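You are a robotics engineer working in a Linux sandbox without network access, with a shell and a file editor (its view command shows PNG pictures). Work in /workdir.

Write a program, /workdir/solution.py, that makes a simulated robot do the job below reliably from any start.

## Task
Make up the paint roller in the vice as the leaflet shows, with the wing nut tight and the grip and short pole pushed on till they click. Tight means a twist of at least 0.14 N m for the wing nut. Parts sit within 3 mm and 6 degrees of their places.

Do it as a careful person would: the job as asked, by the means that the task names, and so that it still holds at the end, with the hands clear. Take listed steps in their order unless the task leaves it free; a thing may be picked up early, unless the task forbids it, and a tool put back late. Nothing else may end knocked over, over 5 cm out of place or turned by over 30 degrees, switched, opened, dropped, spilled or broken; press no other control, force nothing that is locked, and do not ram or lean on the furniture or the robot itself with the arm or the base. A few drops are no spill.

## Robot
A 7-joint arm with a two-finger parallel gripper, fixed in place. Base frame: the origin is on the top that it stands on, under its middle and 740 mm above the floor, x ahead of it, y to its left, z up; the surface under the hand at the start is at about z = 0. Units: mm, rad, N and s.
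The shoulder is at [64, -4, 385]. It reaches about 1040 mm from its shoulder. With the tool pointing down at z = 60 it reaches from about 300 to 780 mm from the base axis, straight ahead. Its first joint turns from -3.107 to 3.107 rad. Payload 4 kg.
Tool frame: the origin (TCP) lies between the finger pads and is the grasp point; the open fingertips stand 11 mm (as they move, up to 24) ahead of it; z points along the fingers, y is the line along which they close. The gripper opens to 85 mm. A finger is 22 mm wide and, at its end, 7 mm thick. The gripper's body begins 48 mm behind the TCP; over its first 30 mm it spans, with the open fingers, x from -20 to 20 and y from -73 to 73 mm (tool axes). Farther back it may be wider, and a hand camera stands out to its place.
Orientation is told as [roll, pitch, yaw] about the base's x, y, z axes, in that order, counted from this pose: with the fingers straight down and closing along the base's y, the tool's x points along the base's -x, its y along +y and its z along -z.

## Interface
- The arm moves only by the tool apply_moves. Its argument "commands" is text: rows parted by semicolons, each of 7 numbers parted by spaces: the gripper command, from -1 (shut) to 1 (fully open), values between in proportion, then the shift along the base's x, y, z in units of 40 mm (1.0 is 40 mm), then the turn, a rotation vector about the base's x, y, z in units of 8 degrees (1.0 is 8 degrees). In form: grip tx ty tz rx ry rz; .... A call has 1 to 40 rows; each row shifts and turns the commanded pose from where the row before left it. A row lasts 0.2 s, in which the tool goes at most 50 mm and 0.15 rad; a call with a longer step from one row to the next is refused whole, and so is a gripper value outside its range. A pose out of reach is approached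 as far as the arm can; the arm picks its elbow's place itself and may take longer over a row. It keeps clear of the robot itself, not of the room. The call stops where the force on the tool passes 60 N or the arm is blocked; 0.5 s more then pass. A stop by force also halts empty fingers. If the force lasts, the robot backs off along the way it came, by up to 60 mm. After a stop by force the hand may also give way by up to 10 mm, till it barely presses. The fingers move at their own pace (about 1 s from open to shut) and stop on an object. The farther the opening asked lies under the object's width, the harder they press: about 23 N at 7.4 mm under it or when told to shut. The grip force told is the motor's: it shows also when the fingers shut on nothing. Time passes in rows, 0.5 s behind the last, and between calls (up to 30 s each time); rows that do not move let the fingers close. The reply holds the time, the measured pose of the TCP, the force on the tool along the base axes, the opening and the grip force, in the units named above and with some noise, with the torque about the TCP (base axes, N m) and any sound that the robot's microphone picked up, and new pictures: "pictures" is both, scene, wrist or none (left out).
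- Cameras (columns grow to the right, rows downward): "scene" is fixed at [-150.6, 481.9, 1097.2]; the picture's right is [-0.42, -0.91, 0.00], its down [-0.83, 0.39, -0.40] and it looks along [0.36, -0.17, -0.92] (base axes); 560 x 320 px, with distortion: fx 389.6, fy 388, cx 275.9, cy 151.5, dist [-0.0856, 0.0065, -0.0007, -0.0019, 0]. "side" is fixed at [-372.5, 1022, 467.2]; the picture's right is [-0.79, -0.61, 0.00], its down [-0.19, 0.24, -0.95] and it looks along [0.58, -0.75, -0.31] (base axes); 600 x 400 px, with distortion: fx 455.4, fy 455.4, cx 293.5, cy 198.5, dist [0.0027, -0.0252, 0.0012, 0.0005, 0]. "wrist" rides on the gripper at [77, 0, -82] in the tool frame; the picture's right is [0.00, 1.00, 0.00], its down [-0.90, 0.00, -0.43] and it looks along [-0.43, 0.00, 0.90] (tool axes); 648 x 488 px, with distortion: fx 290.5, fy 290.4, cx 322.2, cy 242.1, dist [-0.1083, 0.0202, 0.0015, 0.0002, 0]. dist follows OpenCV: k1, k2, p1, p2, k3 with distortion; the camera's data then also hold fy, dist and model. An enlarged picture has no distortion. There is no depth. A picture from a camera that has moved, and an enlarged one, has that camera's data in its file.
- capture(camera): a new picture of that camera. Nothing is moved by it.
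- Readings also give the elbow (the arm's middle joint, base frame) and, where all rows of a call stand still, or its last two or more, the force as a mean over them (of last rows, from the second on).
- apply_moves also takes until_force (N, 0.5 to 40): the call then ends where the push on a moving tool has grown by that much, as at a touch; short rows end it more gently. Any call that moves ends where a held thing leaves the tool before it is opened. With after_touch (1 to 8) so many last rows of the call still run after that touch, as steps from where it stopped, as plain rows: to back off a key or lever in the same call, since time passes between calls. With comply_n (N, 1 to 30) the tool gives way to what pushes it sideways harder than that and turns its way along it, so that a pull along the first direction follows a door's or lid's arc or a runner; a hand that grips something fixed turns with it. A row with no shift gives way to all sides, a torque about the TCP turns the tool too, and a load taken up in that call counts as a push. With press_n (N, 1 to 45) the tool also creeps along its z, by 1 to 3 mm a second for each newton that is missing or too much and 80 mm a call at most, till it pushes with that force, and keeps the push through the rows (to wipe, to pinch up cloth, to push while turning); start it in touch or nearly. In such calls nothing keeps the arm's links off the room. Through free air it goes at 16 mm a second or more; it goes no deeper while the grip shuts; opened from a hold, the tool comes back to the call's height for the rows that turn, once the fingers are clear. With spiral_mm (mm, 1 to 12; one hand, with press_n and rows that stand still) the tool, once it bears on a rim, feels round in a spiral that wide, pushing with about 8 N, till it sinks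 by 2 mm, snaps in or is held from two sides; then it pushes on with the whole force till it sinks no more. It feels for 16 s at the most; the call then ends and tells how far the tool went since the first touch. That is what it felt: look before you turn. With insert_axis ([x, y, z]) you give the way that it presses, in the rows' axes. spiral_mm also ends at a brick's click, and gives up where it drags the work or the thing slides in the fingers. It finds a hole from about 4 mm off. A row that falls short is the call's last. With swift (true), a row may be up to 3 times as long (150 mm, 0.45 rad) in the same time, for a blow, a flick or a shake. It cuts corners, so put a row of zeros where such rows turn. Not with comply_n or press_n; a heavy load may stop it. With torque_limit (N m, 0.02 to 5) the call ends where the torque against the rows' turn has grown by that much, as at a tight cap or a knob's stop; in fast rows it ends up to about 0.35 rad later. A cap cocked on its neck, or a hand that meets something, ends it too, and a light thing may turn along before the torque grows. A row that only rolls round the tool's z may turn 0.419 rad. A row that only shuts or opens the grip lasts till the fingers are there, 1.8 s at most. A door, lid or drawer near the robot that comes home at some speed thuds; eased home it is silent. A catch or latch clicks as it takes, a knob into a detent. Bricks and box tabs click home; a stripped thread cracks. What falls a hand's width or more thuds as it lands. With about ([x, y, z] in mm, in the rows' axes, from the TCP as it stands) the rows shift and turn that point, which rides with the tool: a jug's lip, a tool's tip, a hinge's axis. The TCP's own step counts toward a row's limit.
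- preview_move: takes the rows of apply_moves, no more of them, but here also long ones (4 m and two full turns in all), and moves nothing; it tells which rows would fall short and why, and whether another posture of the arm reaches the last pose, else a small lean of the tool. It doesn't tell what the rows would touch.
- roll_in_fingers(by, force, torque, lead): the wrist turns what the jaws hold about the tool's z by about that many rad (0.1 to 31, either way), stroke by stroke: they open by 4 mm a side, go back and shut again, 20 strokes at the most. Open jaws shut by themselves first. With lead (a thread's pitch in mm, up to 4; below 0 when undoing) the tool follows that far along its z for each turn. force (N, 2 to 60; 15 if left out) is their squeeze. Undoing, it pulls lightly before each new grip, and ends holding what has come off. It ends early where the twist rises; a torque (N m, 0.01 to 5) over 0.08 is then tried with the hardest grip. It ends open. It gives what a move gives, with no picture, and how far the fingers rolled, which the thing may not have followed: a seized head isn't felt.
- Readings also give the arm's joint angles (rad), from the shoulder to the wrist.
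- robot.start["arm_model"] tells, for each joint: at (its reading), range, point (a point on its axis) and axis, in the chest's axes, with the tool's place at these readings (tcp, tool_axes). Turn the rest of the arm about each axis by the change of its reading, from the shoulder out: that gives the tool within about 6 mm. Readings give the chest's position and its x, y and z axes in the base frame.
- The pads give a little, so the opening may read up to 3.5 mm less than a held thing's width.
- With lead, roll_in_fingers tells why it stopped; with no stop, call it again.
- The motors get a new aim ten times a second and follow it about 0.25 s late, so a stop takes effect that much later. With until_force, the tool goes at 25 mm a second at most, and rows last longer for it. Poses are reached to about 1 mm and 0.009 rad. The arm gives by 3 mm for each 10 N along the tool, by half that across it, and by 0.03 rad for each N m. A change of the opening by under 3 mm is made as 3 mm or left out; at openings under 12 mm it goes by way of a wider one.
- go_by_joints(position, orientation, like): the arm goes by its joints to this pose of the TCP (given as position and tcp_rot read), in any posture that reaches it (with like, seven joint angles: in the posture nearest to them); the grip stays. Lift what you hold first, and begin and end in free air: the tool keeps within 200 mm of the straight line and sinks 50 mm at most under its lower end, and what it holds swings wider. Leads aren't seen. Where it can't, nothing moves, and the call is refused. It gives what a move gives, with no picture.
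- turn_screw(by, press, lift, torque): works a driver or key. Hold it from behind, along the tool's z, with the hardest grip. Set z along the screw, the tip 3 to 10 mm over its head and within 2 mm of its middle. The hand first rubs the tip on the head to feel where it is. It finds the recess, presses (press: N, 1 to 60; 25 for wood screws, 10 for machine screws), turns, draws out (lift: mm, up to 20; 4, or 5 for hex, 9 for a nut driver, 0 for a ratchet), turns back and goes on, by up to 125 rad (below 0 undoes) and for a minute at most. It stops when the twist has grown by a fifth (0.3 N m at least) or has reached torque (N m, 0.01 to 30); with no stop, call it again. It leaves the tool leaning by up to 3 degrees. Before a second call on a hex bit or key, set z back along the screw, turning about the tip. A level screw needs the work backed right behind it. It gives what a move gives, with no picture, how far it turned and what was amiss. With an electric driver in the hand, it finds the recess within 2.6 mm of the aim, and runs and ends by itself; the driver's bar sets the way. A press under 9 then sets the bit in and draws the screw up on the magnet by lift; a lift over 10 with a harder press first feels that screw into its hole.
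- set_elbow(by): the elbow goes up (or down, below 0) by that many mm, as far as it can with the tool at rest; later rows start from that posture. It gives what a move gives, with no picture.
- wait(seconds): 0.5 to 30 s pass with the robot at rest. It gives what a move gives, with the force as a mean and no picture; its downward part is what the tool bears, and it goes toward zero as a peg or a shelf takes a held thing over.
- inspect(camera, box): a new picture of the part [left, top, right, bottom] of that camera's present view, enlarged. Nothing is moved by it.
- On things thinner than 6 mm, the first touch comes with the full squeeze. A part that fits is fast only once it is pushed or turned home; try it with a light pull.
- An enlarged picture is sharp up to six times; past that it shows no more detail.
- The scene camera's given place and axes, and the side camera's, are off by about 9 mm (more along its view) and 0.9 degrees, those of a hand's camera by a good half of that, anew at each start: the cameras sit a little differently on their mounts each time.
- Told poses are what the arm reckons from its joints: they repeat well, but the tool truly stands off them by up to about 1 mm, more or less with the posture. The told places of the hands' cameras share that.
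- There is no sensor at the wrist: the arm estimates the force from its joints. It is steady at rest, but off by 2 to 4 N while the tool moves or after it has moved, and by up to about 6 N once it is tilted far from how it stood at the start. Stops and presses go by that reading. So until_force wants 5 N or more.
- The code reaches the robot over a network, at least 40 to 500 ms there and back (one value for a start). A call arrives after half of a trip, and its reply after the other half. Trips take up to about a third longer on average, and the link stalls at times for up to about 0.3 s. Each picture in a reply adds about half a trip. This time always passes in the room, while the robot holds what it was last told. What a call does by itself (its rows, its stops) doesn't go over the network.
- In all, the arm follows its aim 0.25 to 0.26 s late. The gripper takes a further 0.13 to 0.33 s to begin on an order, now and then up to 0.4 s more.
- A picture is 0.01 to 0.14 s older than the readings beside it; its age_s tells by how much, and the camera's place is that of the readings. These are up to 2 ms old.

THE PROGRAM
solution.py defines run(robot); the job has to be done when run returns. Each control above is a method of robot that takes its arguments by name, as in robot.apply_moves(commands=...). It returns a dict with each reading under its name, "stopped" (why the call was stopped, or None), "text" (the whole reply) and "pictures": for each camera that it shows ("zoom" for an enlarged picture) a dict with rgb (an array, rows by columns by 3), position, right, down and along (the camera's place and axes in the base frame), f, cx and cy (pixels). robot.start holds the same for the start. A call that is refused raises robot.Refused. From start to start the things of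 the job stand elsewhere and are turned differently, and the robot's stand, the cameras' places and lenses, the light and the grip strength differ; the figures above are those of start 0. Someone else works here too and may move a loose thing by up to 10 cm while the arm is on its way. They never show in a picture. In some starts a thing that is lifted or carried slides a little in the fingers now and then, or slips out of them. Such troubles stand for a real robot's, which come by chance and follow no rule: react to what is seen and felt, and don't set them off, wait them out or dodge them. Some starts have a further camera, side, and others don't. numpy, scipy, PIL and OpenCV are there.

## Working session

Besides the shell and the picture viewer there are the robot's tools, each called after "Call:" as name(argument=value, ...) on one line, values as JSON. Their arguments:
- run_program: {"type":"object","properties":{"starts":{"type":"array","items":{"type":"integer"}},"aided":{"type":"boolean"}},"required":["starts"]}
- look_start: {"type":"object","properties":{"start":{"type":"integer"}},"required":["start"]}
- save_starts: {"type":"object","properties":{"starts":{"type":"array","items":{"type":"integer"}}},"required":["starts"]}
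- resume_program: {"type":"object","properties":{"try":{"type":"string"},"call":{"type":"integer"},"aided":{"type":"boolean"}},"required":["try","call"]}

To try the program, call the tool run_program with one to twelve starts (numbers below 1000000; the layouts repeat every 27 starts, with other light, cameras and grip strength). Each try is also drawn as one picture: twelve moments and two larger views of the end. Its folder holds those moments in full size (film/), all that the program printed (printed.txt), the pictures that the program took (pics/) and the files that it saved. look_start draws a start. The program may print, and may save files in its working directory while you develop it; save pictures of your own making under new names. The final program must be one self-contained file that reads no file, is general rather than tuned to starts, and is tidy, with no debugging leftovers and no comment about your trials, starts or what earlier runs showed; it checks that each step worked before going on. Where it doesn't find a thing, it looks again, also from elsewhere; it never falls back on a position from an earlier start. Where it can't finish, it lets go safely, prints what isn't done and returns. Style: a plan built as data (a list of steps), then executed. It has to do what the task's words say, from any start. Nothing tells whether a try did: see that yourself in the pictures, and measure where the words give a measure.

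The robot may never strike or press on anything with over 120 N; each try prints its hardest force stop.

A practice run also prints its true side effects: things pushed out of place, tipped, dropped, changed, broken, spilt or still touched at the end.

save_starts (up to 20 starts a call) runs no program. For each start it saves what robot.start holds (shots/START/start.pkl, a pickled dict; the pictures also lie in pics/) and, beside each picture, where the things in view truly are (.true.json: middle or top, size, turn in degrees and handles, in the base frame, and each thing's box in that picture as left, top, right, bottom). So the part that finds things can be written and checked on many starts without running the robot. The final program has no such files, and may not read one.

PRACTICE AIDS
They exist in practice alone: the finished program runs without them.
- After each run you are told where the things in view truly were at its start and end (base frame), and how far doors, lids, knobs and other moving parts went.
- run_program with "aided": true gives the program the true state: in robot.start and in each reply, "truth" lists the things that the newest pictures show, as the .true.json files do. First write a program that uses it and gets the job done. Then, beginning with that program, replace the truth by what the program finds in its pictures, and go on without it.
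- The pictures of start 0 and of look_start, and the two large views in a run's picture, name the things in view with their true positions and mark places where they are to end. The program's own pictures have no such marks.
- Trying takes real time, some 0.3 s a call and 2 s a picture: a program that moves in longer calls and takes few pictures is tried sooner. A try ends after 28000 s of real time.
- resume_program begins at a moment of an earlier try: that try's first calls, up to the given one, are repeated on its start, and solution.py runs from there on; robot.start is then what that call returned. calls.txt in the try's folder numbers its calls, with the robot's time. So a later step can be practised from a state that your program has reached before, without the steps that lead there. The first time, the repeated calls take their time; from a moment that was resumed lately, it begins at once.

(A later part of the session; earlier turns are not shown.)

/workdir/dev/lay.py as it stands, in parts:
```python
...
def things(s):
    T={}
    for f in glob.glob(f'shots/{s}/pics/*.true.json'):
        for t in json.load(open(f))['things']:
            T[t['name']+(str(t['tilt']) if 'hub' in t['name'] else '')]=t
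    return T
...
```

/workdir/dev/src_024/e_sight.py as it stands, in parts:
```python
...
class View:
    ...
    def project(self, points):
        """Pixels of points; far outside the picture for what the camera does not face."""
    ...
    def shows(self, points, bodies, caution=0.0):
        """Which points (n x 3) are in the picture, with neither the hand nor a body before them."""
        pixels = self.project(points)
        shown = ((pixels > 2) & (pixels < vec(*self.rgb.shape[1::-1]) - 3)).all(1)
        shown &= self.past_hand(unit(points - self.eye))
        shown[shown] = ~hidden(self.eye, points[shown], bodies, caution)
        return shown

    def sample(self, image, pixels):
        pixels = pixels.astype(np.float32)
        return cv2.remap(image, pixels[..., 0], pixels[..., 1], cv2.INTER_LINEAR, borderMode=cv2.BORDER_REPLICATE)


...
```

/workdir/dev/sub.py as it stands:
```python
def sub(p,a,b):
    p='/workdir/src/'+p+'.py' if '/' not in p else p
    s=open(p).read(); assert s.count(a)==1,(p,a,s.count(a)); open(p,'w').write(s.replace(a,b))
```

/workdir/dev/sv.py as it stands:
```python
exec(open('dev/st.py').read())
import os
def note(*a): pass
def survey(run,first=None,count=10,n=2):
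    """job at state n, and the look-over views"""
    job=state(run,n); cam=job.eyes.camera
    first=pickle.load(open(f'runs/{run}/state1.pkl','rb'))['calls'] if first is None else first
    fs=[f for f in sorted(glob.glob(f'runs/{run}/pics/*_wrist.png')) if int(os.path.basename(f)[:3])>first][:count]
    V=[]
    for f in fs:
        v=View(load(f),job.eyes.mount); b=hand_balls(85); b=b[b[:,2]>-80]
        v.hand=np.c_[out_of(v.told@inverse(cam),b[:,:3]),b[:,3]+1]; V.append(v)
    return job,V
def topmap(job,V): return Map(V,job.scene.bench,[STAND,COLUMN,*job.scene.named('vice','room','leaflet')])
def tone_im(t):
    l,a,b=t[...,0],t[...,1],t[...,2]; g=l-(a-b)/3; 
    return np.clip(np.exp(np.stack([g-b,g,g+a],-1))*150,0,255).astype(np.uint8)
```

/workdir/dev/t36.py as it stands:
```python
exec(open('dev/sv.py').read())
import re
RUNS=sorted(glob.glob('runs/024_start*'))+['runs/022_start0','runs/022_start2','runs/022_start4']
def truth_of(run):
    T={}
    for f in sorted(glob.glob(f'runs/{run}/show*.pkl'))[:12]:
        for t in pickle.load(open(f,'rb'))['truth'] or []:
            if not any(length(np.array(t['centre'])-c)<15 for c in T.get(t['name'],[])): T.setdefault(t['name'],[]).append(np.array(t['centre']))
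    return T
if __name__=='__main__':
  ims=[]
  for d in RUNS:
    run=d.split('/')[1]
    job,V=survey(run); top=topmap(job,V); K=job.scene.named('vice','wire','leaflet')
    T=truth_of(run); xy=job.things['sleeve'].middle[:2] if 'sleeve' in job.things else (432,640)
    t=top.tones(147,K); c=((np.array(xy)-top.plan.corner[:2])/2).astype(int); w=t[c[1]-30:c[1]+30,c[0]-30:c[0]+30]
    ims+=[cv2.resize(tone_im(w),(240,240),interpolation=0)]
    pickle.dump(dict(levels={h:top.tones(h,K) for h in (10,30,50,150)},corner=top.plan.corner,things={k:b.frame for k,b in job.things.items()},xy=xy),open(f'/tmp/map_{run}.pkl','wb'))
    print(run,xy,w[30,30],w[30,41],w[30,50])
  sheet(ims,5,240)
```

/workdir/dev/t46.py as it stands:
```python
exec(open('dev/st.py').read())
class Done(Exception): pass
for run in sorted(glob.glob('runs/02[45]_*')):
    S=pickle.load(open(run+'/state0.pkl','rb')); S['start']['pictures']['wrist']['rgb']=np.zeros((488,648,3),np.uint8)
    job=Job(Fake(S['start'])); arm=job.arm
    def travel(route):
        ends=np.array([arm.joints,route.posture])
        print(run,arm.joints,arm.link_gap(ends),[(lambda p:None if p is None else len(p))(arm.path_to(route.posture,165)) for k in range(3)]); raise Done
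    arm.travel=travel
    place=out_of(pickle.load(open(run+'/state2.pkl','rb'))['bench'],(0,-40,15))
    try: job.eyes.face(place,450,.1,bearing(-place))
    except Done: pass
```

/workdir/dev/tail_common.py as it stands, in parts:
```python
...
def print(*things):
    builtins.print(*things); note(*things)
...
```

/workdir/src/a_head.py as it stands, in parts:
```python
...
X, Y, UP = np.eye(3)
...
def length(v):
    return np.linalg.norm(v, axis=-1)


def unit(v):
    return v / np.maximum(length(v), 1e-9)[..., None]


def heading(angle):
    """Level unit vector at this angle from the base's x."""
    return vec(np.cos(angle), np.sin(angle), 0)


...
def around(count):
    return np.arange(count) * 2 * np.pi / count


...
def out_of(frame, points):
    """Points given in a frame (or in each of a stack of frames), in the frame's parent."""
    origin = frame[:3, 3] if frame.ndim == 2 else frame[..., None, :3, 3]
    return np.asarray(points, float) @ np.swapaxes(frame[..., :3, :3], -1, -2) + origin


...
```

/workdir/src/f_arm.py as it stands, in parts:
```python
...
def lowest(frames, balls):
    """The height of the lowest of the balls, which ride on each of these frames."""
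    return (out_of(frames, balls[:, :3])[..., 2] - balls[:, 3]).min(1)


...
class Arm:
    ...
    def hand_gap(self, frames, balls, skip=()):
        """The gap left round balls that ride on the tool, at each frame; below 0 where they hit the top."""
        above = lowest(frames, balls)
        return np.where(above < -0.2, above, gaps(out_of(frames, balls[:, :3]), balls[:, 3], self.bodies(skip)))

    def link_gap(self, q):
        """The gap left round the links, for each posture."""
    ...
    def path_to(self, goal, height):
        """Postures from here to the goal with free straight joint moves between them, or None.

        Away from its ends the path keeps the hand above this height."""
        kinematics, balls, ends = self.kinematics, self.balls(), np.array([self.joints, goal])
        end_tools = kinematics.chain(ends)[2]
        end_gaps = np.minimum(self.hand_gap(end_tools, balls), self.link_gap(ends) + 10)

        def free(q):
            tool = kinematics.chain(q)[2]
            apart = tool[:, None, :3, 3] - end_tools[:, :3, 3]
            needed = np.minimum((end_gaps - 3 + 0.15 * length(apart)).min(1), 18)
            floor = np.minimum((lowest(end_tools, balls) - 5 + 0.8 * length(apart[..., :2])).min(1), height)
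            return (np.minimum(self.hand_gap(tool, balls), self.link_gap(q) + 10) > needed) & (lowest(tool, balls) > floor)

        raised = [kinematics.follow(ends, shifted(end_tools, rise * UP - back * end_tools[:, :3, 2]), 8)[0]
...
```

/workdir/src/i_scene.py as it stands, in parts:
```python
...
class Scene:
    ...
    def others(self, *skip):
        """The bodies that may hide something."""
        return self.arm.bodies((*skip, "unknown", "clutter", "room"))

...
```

View /workdir/runs/025_start35/film.png

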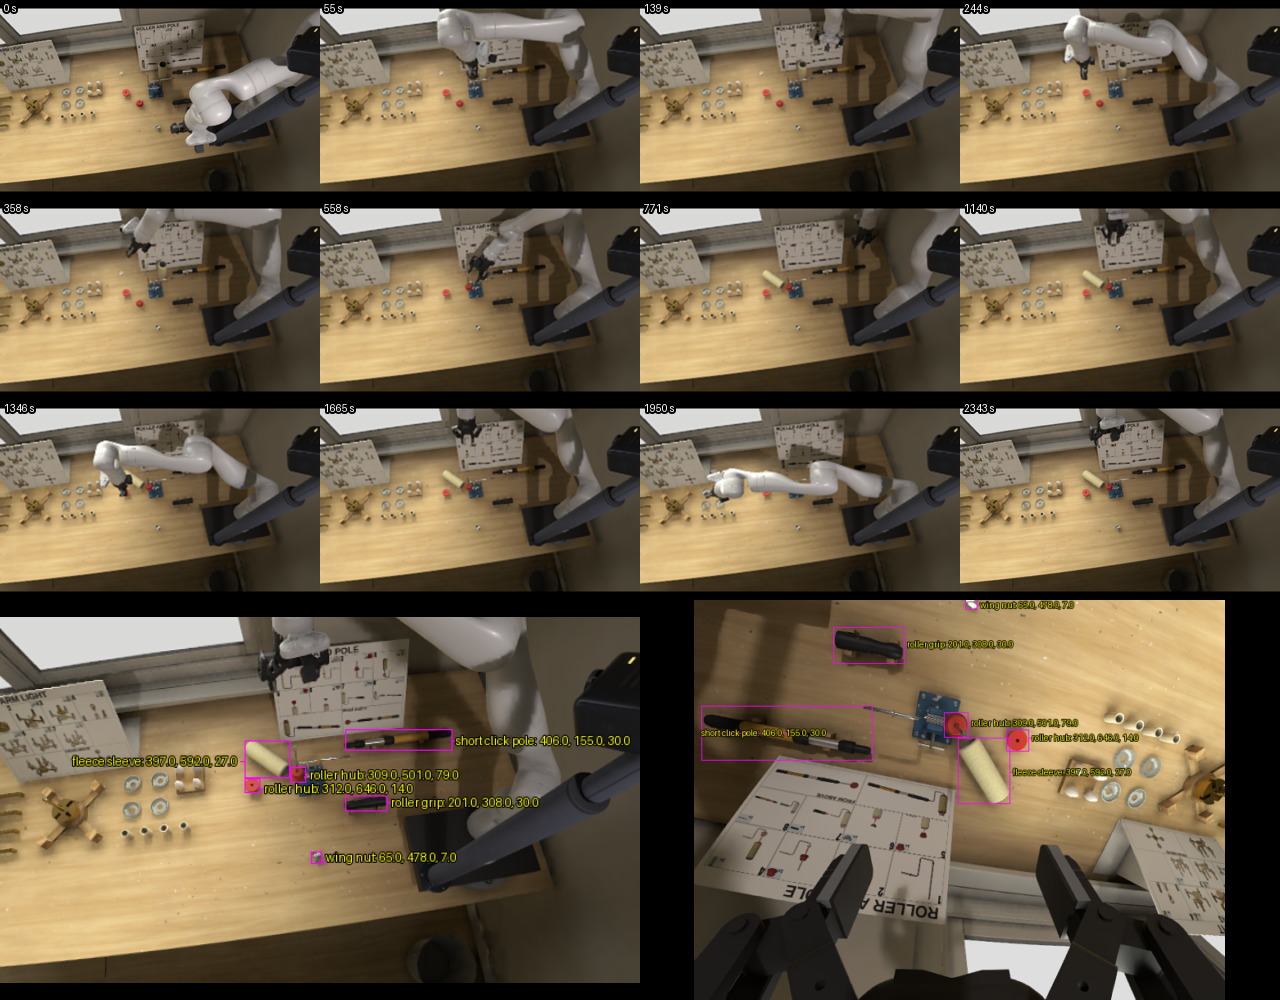

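```bash
cd /workdir && cat > /tmp/e1.py <<'EOF'
exec(open('dev/sub.py').read())
sub('f_arm','''        end_gaps = np.minimum(self.hand_gap(end_tools, balls), self.link_gap(ends) + 10)
''','''        hand_gaps, link_gaps = self.hand_gap(end_tools, balls), self.link_gap(ends)
''')
sub('f_arm','''            needed = np.minimum((end_gaps - 3 + 0.15 * length(apart)).min(1), 18)
''','''            for_hand = np.minimum((hand_gaps - 3 + 0.15 * length(apart)).min(1), 18)
            for_links = np.minimum((link_gaps - 5 + 30 * length((q[:, None] - ends)[..., :4])).min(1), 8)
''')
sub('f_arm','''            return (np.minimum(self.hand_gap(tool, balls), self.link_gap(q) + 10) > needed) & (lowest(tool, balls) > floor)
''','''            return (self.hand_gap(tool, balls) > for_hand) & (self.link_gap(q) > for_links) & (lowest(tool, balls) > floor)
''')
EOF
python3 /tmp/e1.py && python3 dev/t46.py | cut -c1-200; cat dev/t42.py; python3 dev/t42.py 025
```

```text
runs/024_start1 [ 0.3   0.27 -0.41  1.49  0.11  1.41  2.42] [25. 25.] [2, 2, 2]
runs/024_start10 [-0.5   0.43 -1.14  1.52  0.39  1.45  2.48] [25. 25.] [2, 2, 2]
runs/024_start11 [ 1.63  0.33 -0.03  1.47  0.01  1.35  1.49] [-47.03  25.  ] [2, 2, 2]
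runs/024_start12 [ 1.41  0.32  0.06  1.4  -0.02  1.42  1.79] [-28.77  25.  ] [2, 2, 2]
runs/024_start13 [-0.55  0.44 -1.25  1.36  0.42  1.62  2.49] [25. 25.] [2, 2, 2]
runs/024_start3 [ 0.25  0.48 -0.43  1.28  0.2   1.43  2.48] [25. 25.] [2, 2, 2]
runs/024_start30 [ 0.92  0.26  0.07  1.39 -0.02  1.49  2.29] [16.71 25.  ] [2, 2, 2]
runs/024_start5 [-0.02  0.31 -0.66  1.61  0.19  1.29  2.47] [25. 25.] [2, 2, 2]
runs/024_start6 [ 0.28  0.31 -0.39  1.39  0.12  1.46  2.48] [25. 25.] [2, 2, 2]
runs/024_start7 [-0.02  0.51 -0.7   1.18  0.32  1.56  2.52] [25. 25.] [2, 2, 2]
runs/024_start8 [ 1.27  0.34 -0.1   1.51  0.03  1.29  1.77] [-8.96 25.  ] [2, 2, 2]
runs/024_start9 [ 2.16 -0.7   1.44  1.61  0.7   1.62  2.42] [25. 25.] [2, 2, 2]
runs/025_start27 [ 0.78  0.26 -0.09  1.46  0.02  1.42  2.28] [25. 25.] [2, 2, 2]
runs/025_start28 [-0.6   0.4  -1.04  1.59  0.35  1.35  2.65] [25. 25.] [2, 2, 2]
runs/025_start29 [ 1.49  0.13 -0.03  1.52  0.01  1.49  1.62] [-41.08  25.  ] [2, 2, 2]
runs/025_start31 [-0.04  0.25  0.55  1.59 -0.13  1.33 -2.54] [25. 25.] [2, 2, 2]
runs/025_start32 [ 0.39  0.26 -0.38  1.4   0.1   1.5   2.38] [25. 25.] [2, 2, 2]
runs/025_start33 [ 1.15  0.33 -0.11  1.52  0.04  1.29  1.88] [ 3.4 25. ] [2, 2, 2]
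runs/025_start34 [ 1.08  0.28  0.12  1.33 -0.04  1.52  2.18] [ 3.11 25.  ] [2, 2, 2]
runs/025_start35 [ 1.64  0.21 -0.23  1.61  0.05  1.33  1.26] [-42.33  25.  ] [3, 3, 3]
runs/025_start36 [ 1.29  0.24 -0.09  1.51  0.02  1.39  1.76] [-22.25  25.  ] [2, 2, 2]
runs/025_start37 [ 0.67  0.24 -0.1   1.36  0.02  1.54  2.38] [25. 25.] [2, 2, 2]
runs/025_start38 [ 1.31  0.1  -0.01  1.51  0.    1.52  1.83] [-19.21  25.  ] [3, 3, 3]
runs/025_start40 [ 1.51  0.14 -0.02  1.57  0.    1.43  1.61] [-42.23  25.  ] [2, 2, 2]
import pickle,glob,numpy as np,sys
W={'spacer':'spacer','lower hub':'hub','upper hub':'hub','sleeve':'sleeve','wing nut':'nut','grip':'grip','pole':'pole'}
exec(open('dev/lib.py').read())
R={}
for f in sorted(glob.glob(f'runs/{sys.argv[1]}_*/show*.pkl')):
    d=pickle.load(open(f,'rb')); n=d['name']
    if n[0]=='wire' or not d['truth']: continue
    part=[p for p in PARTS if p.name==n[1]][0]; m=part.body.at(d['frame']).middle
    true=any(W[n[1]] in t['name'] and length(vec(*t['centre'])-m)<6 for t in d['truth'])
    R.setdefault((n[0],W[n[1]]),([],[]))[0 if true else 1].append((round(n[-1],2),f.split('start')[1][:-4].replace('/show','/')))
for k,(t,f) in sorted(R.items()):
    print(k,len(t),'true low',sorted(t)[:3],'median',np.median([s for s,_ in t]) if t else None,'| false high',sorted(f)[::-1][:4])
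('confirm', 'grip') 5 true low [(0.64, '33/042'), (0.71, '29/035'), (0.73, '31/040')] median 0.73 | false high []
('confirm', 'hub') 21 true low [(0.71, '31/033'), (0.79, '36/012'), (0.8, '31/027')] median 0.83 | false high []
('confirm', 'nut') 23 true low [(0.29, '37/033'), (0.59, '34/044'), (0.6, '34/048')] median 0.63 | false high [(0.29, '36/029'), (0.26, '34/032'), (0.24, '36/025'), (0.23, '36/031')]
('confirm', 'pole') 5 true low [(0.54, '31/043'), (0.54, '33/048'), (0.55, '33/045')] median 0.55 | false high []
('confirm', 'sleeve') 11 true low [(0.52, '33/032'), (0.54, '29/024'), (0.54, '36/015')] median 0.57 | false high []
('confirm', 'spacer') 14 true low [(0.77, '27/009'), (0.78, '33/009'), (0.79, '29/009')] median 0.805 | false high [(0.27, '40/019'), (0.14, '37/009'), (0.03, '40/009')]
('examine', 'grip') 48 true low [(0.5, '33/025'), (0.51, '34/003'), (0.52, '32/057')] median 0.685 | false high []
('examine', 'hub') 59 true low [(0.52, '32/042'), (0.52, '32/058'), (0.53, '32/074')] median 0.67 | false high []
('examine', 'nut') 45 true low [(0.36, '32/108'), (0.37, '32/027'), (0.37, '32/045')] median 0.56 | false high [(0.56, '36/035'), (0.41, '32/060'), (0.38, '34/040'), (0.37, '32/095')]
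('examine', 'pole') 50 true low [(0.49, '33/047'), (0.5, '33/024'), (0.51, '33/012')] median 0.58 | false high []
('examine', 'sleeve') 19 true low [(0.43, '34/001'), (0.45, '33/011'), (0.45, '34/018')] median 0.5 | false high [(0.28, '35/065'), (0.27, '35/029'), (0.26, '35/088'), (0.26, '35/019')]
('examine', 'spacer') 16 true low [(0.5, '33/016'), (0.5, '34/006'), (0.51, '32/006')] median 0.625 | false high []
('in hand', 'grip') 3 true low [(0.65, '33/043'), (0.72, '38/030'), (0.73, '31/041')] median 0.72 | false high []
('in hand', 'hub') 19 true low [(0.62, '36/013'), (0.68, '36/019'), (0.74, '33/036')] median 0.8 | false high []
('in hand', 'nut') 5 true low [(0.69, '33/039'), (0.72, '31/037'), (0.73, '29/032')] median 0.73 | false high []
('in hand', 'pole') 3 true low [(0.6, '38/036'), (0.63, '31/044'), (0.67, '33/049')] median 0.63 | false high []
('in hand', 'sleeve') 8 true low [(0.47, '31/025'), (0.47, '33/033'), (0.47, '34/024')] median 0.475 | false high []
('in hand', 'spacer') 10 true low [(0.58, '36/010'), (0.7, '31/019'), (0.75, '29/010')] median 0.765 | false high []
('seat', 'grip') 3 true low [(0.78, '38/031'), (0.81, '31/042'), (0.81, '33/044')] median 0.81 | false high [(0.19, '29/036'), (0.14, '38/026')]
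('seat', 'hub') 18 true low [(0.76, '33/031'), (0.81, '27/023'), (0.82, '29/023')] median 0.835 | false high [(0.23, '31/028'), (0.16, '33/022'), (0.15, '29/013')]
('seat', 'nut') 8 true low [(0.74, '33/041'), (0.75, '33/040'), (0.76, '31/038')] median 0.765 | false high [(0.41, '36/026'), (0.39, '40/043'), (0.39, '36/024'), (0.37, '36/028')]
('seat', 'pole') 3 true low [(0.52, '33/050'), (0.58, '31/045'), (0.67, '38/037')] median 0.58 | false high [(0.1, '38/033'), (0.08, '33/046')]
('seat', 'sleeve') 7 true low [(0.45, '33/034'), (0.46, '36/017'), (0.48, '29/026')] median 0.5 | false high [(0.22, '27/080'), (0.21, '35/071'), (0.21, '35/060'), (0.2, '32/081')]
('seat', 'spacer') 10 true low [(0.72, '33/020'), (0.79, '35/011'), (0.79, '36/011')] median 0.815 | false high [(0.36, '40/018'), (0.28, '31/010'), (0.19, '27/010'), (0.12, '33/010')]
```

```bash
cd /workdir && cat dev/t43.py dev/t41.py; grep -n "DROPPED\|Trouble\|==== step" runs/025_start35/log.txt | head; grep -n "DROPPED\|Trouble" runs/025_start32/log.txt runs/025_start27/log.txt runs/025_start28/log.txt runs/025_start34/log.txt | grep -i -A1 "DROPPED sleeve" | cut -c1-150
```

```text
exec(open('dev/sv.py').read())
ims=[]
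for run,first,xy in (('025_start35',232,(397,592)),('025_start32',233,(309,455)),('025_start27',348,(264,461))):
    job,V=survey(run,first,6,5); top=topmap(job,V); K=job.scene.named('vice','wire','leaflet')
    c=((np.array(xy)-top.plan.corner[:2])/2).astype(int)
    for h in (50,150):
        w=top.tones(h,K)[c[1]-70:c[1]+70,c[0]-70:c[0]+70]; ims.append(cv2.resize(tone_im(w),(320,320),interpolation=0))
        if h==50: print(w[70,70],w[66,66],w[74,74])
    for v in V[:4]:
        u=v.project(vec(*xy,50)[None])[0]; ims.append(cv2.resize(cv2.getRectSubPix(v.rgb[:,:,::-1].copy(),(200,200),tuple(u)),(320,320)))
sheet(ims,6,320)
exec(open('dev/t36.py').read().split("if __name__")[0])
for d in RUNS[int(sys.argv[1])::2]:
    run=d.split('/')[1]
    job,V=survey(run); top=topmap(job,V); K=job.scene.named('vice','wire','leaflet')
    xy=job.things['sleeve'].middle[:2] if 'sleeve' in job.things else (432,640)
    G=top.guesses(SLEEVE,K); print(run,[(round(m,2),int(length(b.middle[:2]-xy)),int(b.middle[2])) for m,b in G[:4]],flush=True)
1:[0s c0] ==== step 0 find the vice t 0.0
3:[1s c0] Trouble, trying to find the vice: there is no free way for the arm.
6:[12s c7] ==== step 1 find the parts t 17.4
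23:[575s c98] ==== step 2 measure the roller's wire t 284.8
26:[598s c118] ==== step 3 put the spacer on the axle t 344.9
41:[682s c160] ==== step 4 put the lower hub on the axle t 452.1
55:[742s c202] ==== step 5 put the sleeve on the lower hub t 554.3
62:[767s c224] DROPPED sleeve [362.3 472.  416.5]
64:[767s c224] Trouble, trying to put the sleeve on the lower hub: dropped for practice.
88:[1160s c314] Trouble, trying to put the sleeve on the lower hub: the sleeve is not to be found.
runs/025_start32/log.txt:61:[830s c225] DROPPED sleeve [298.6 472.8 366.2]
runs/025_start32/log.txt:63:[830s c225] Trouble, trying to put the sleeve on the lower hub: dropped for practice.
--
runs/025_start27/log.txt:82:[1241s c340] DROPPED sleeve [260.8 456.5 414.4]
runs/025_start27/log.txt:84:[1241s c340] Trouble, trying to put the sleeve on the lower hub: dropped for practice.
--
runs/025_start28/log.txt:115:[1794s c423] DROPPED sleeve [445.  126.  371.6]
runs/025_start28/log.txt:117:[1794s c423] Trouble, trying to put the sleeve on the lower hub: dropped for practice.
--
runs/025_start34/log.txt:75:[966s c254] DROPPED sleeve [394.2 423.8 282. ]
runs/025_start34/log.txt:77:[966s c254] Trouble, trying to put the sleeve on the lower hub: dropped for practice.
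```

```bash
cd /workdir && cat > dev/t47.py <<'EOF'
exec(open('dev/sv.py').read())
for run in sorted(glob.glob('runs/02[45]_*')):
    run=run.split('/')[1]
    job,V=survey(run)
    if 'sleeve' not in job.things: continue
    sl=job.things['sleeve']; out=[]
    for v in V:
        P=out_of(sl.frame,[27.2*heading(a)+z*UP for a in around(36) for z in (60,90,120)]); N=unit((P-sl.middle)*(1,1,0))
        ok=((unit(v.eye-P)*N).sum(1)>0.25)&v.shows(P+N,job.scene.others('sleeve'))
        if ok.sum()<6: continue
        G=out_of(job.scene.bench,[(x,y,0) for x in range(-250,100,10) for y in range(-200,300,10)]); G=G[v.shows(G,job.scene.others())]
        wood=np.median(v.sample(v.tones,v.project(G)[None])[0],0)
        out.append(v.sample(v.tones,v.project(P[ok])[None])[0]-wood)
    o=np.concatenate(out); hi=o[o[:,0]>np.percentile(o[:,0],70)]
    print(run,wood,len(o),np.median(o,0),'bright',np.median(hi,0),flush=True)
EOF
python3 dev/t47.py; python3 dev/t43.py
```

```text
024_start1 [5.03 0.2  0.36] 235 [-0.08 -0.04  0.04] bright [-0.   -0.04  0.03]
024_start10 [4.84 0.18 0.34] 263 [ 0.24 -0.1  -0.06] bright [ 0.32 -0.11 -0.07]
024_start11 [5.16 0.17 0.32] 241 [ 0.23 -0.12 -0.1 ] bright [ 0.33 -0.15 -0.11]
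024_start12 [5.   0.16 0.32] 183 [-0.13 -0.02  0.04] bright [ 0.16 -0.09 -0.07]
024_start3 [4.94 0.16 0.34] 185 [-0.19 -0.04  0.03] bright [-0.03 -0.05  0.02]
024_start30 [5.08 0.18 0.35] 162 [-0.18 -0.03  0.05] bright [-0.09 -0.04  0.04]
024_start5 [4.8  0.19 0.32] 193 [ 0.02 -0.09 -0.03] bright [ 0.42 -0.12 -0.11]
024_start6 [4.98 0.17 0.32] 280 [-0.09 -0.04  0.01] bright [ 0.03 -0.05 -0.01]
024_start7 [5.14 0.21 0.31] 169 [-0.13 -0.05  0.02] bright [-0.04 -0.06 -0.  ]
024_start8 [5.08 0.16 0.32] 201 [-0.14 -0.05  0.01] bright [-0.06 -0.06  0.  ]
024_start9 [5.24 0.09 0.22] 221 [-0.14 -0.03  0.04] bright [-0.07 -0.03  0.03]
025_start27 [4.99 0.21 0.31] 158 [-0.1  -0.07 -0.02] bright [ 0.19 -0.08 -0.03]
025_start28 [5.04 0.18 0.33] 281 [-0.07 -0.03  0.04] bright [ 0.03 -0.03  0.02]
025_start29 [5.1  0.19 0.31] 222 [-0.06 -0.05  0.01] bright [ 0.02 -0.05 -0.01]
025_start31 [4.91 0.2  0.34] 203 [ 0.   -0.05  0.01] bright [ 0.18 -0.09 -0.05]
025_start32 [4.97 0.19 0.34] 192 [ 0.04 -0.08 -0.04] bright [ 0.42 -0.14 -0.13]
025_start33 [4.94 0.18 0.35] 278 [-0.11 -0.02  0.08] bright [-0.01 -0.02  0.07]
025_start34 [5.15 0.18 0.29] 168 [-0.08 -0.05  0.01] bright [-0.01 -0.07 -0.03]
025_start35 [4.98 0.14 0.31] 192 [-0.17 -0.06 -0.03] bright [-0.12 -0.06 -0.04]
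025_start36 [5.07 0.13 0.29] 235 [-0.19 -0.06  0.02] bright [-0.13 -0.06  0.01]
025_start37 [5.09 0.19 0.34] 252 [ 0.28 -0.12 -0.07] bright [ 0.35 -0.13 -0.1 ]
025_start38 [4.84 0.18 0.36] 241 [ 0.15 -0.11 -0.09] bright [ 0.26 -0.13 -0.12]
025_start40 [5.08 0.15 0.28] 273 [-0.09 -0.02  0.08] bright [ 0.08 -0.1  -0.07]
[ 0.25 -0.05 -0.02] [ 0.26 -0.04 -0.02] [ 0.25 -0.05 -0.02]
[ 0.15 -0.02  0.06] [-0.3   0.01  0.  ] [ 0.37 -0.09 -0.02]
[-0. -0. -0.] [-0.  0.  0.] [-0.05 -0.02 -0.01]
```

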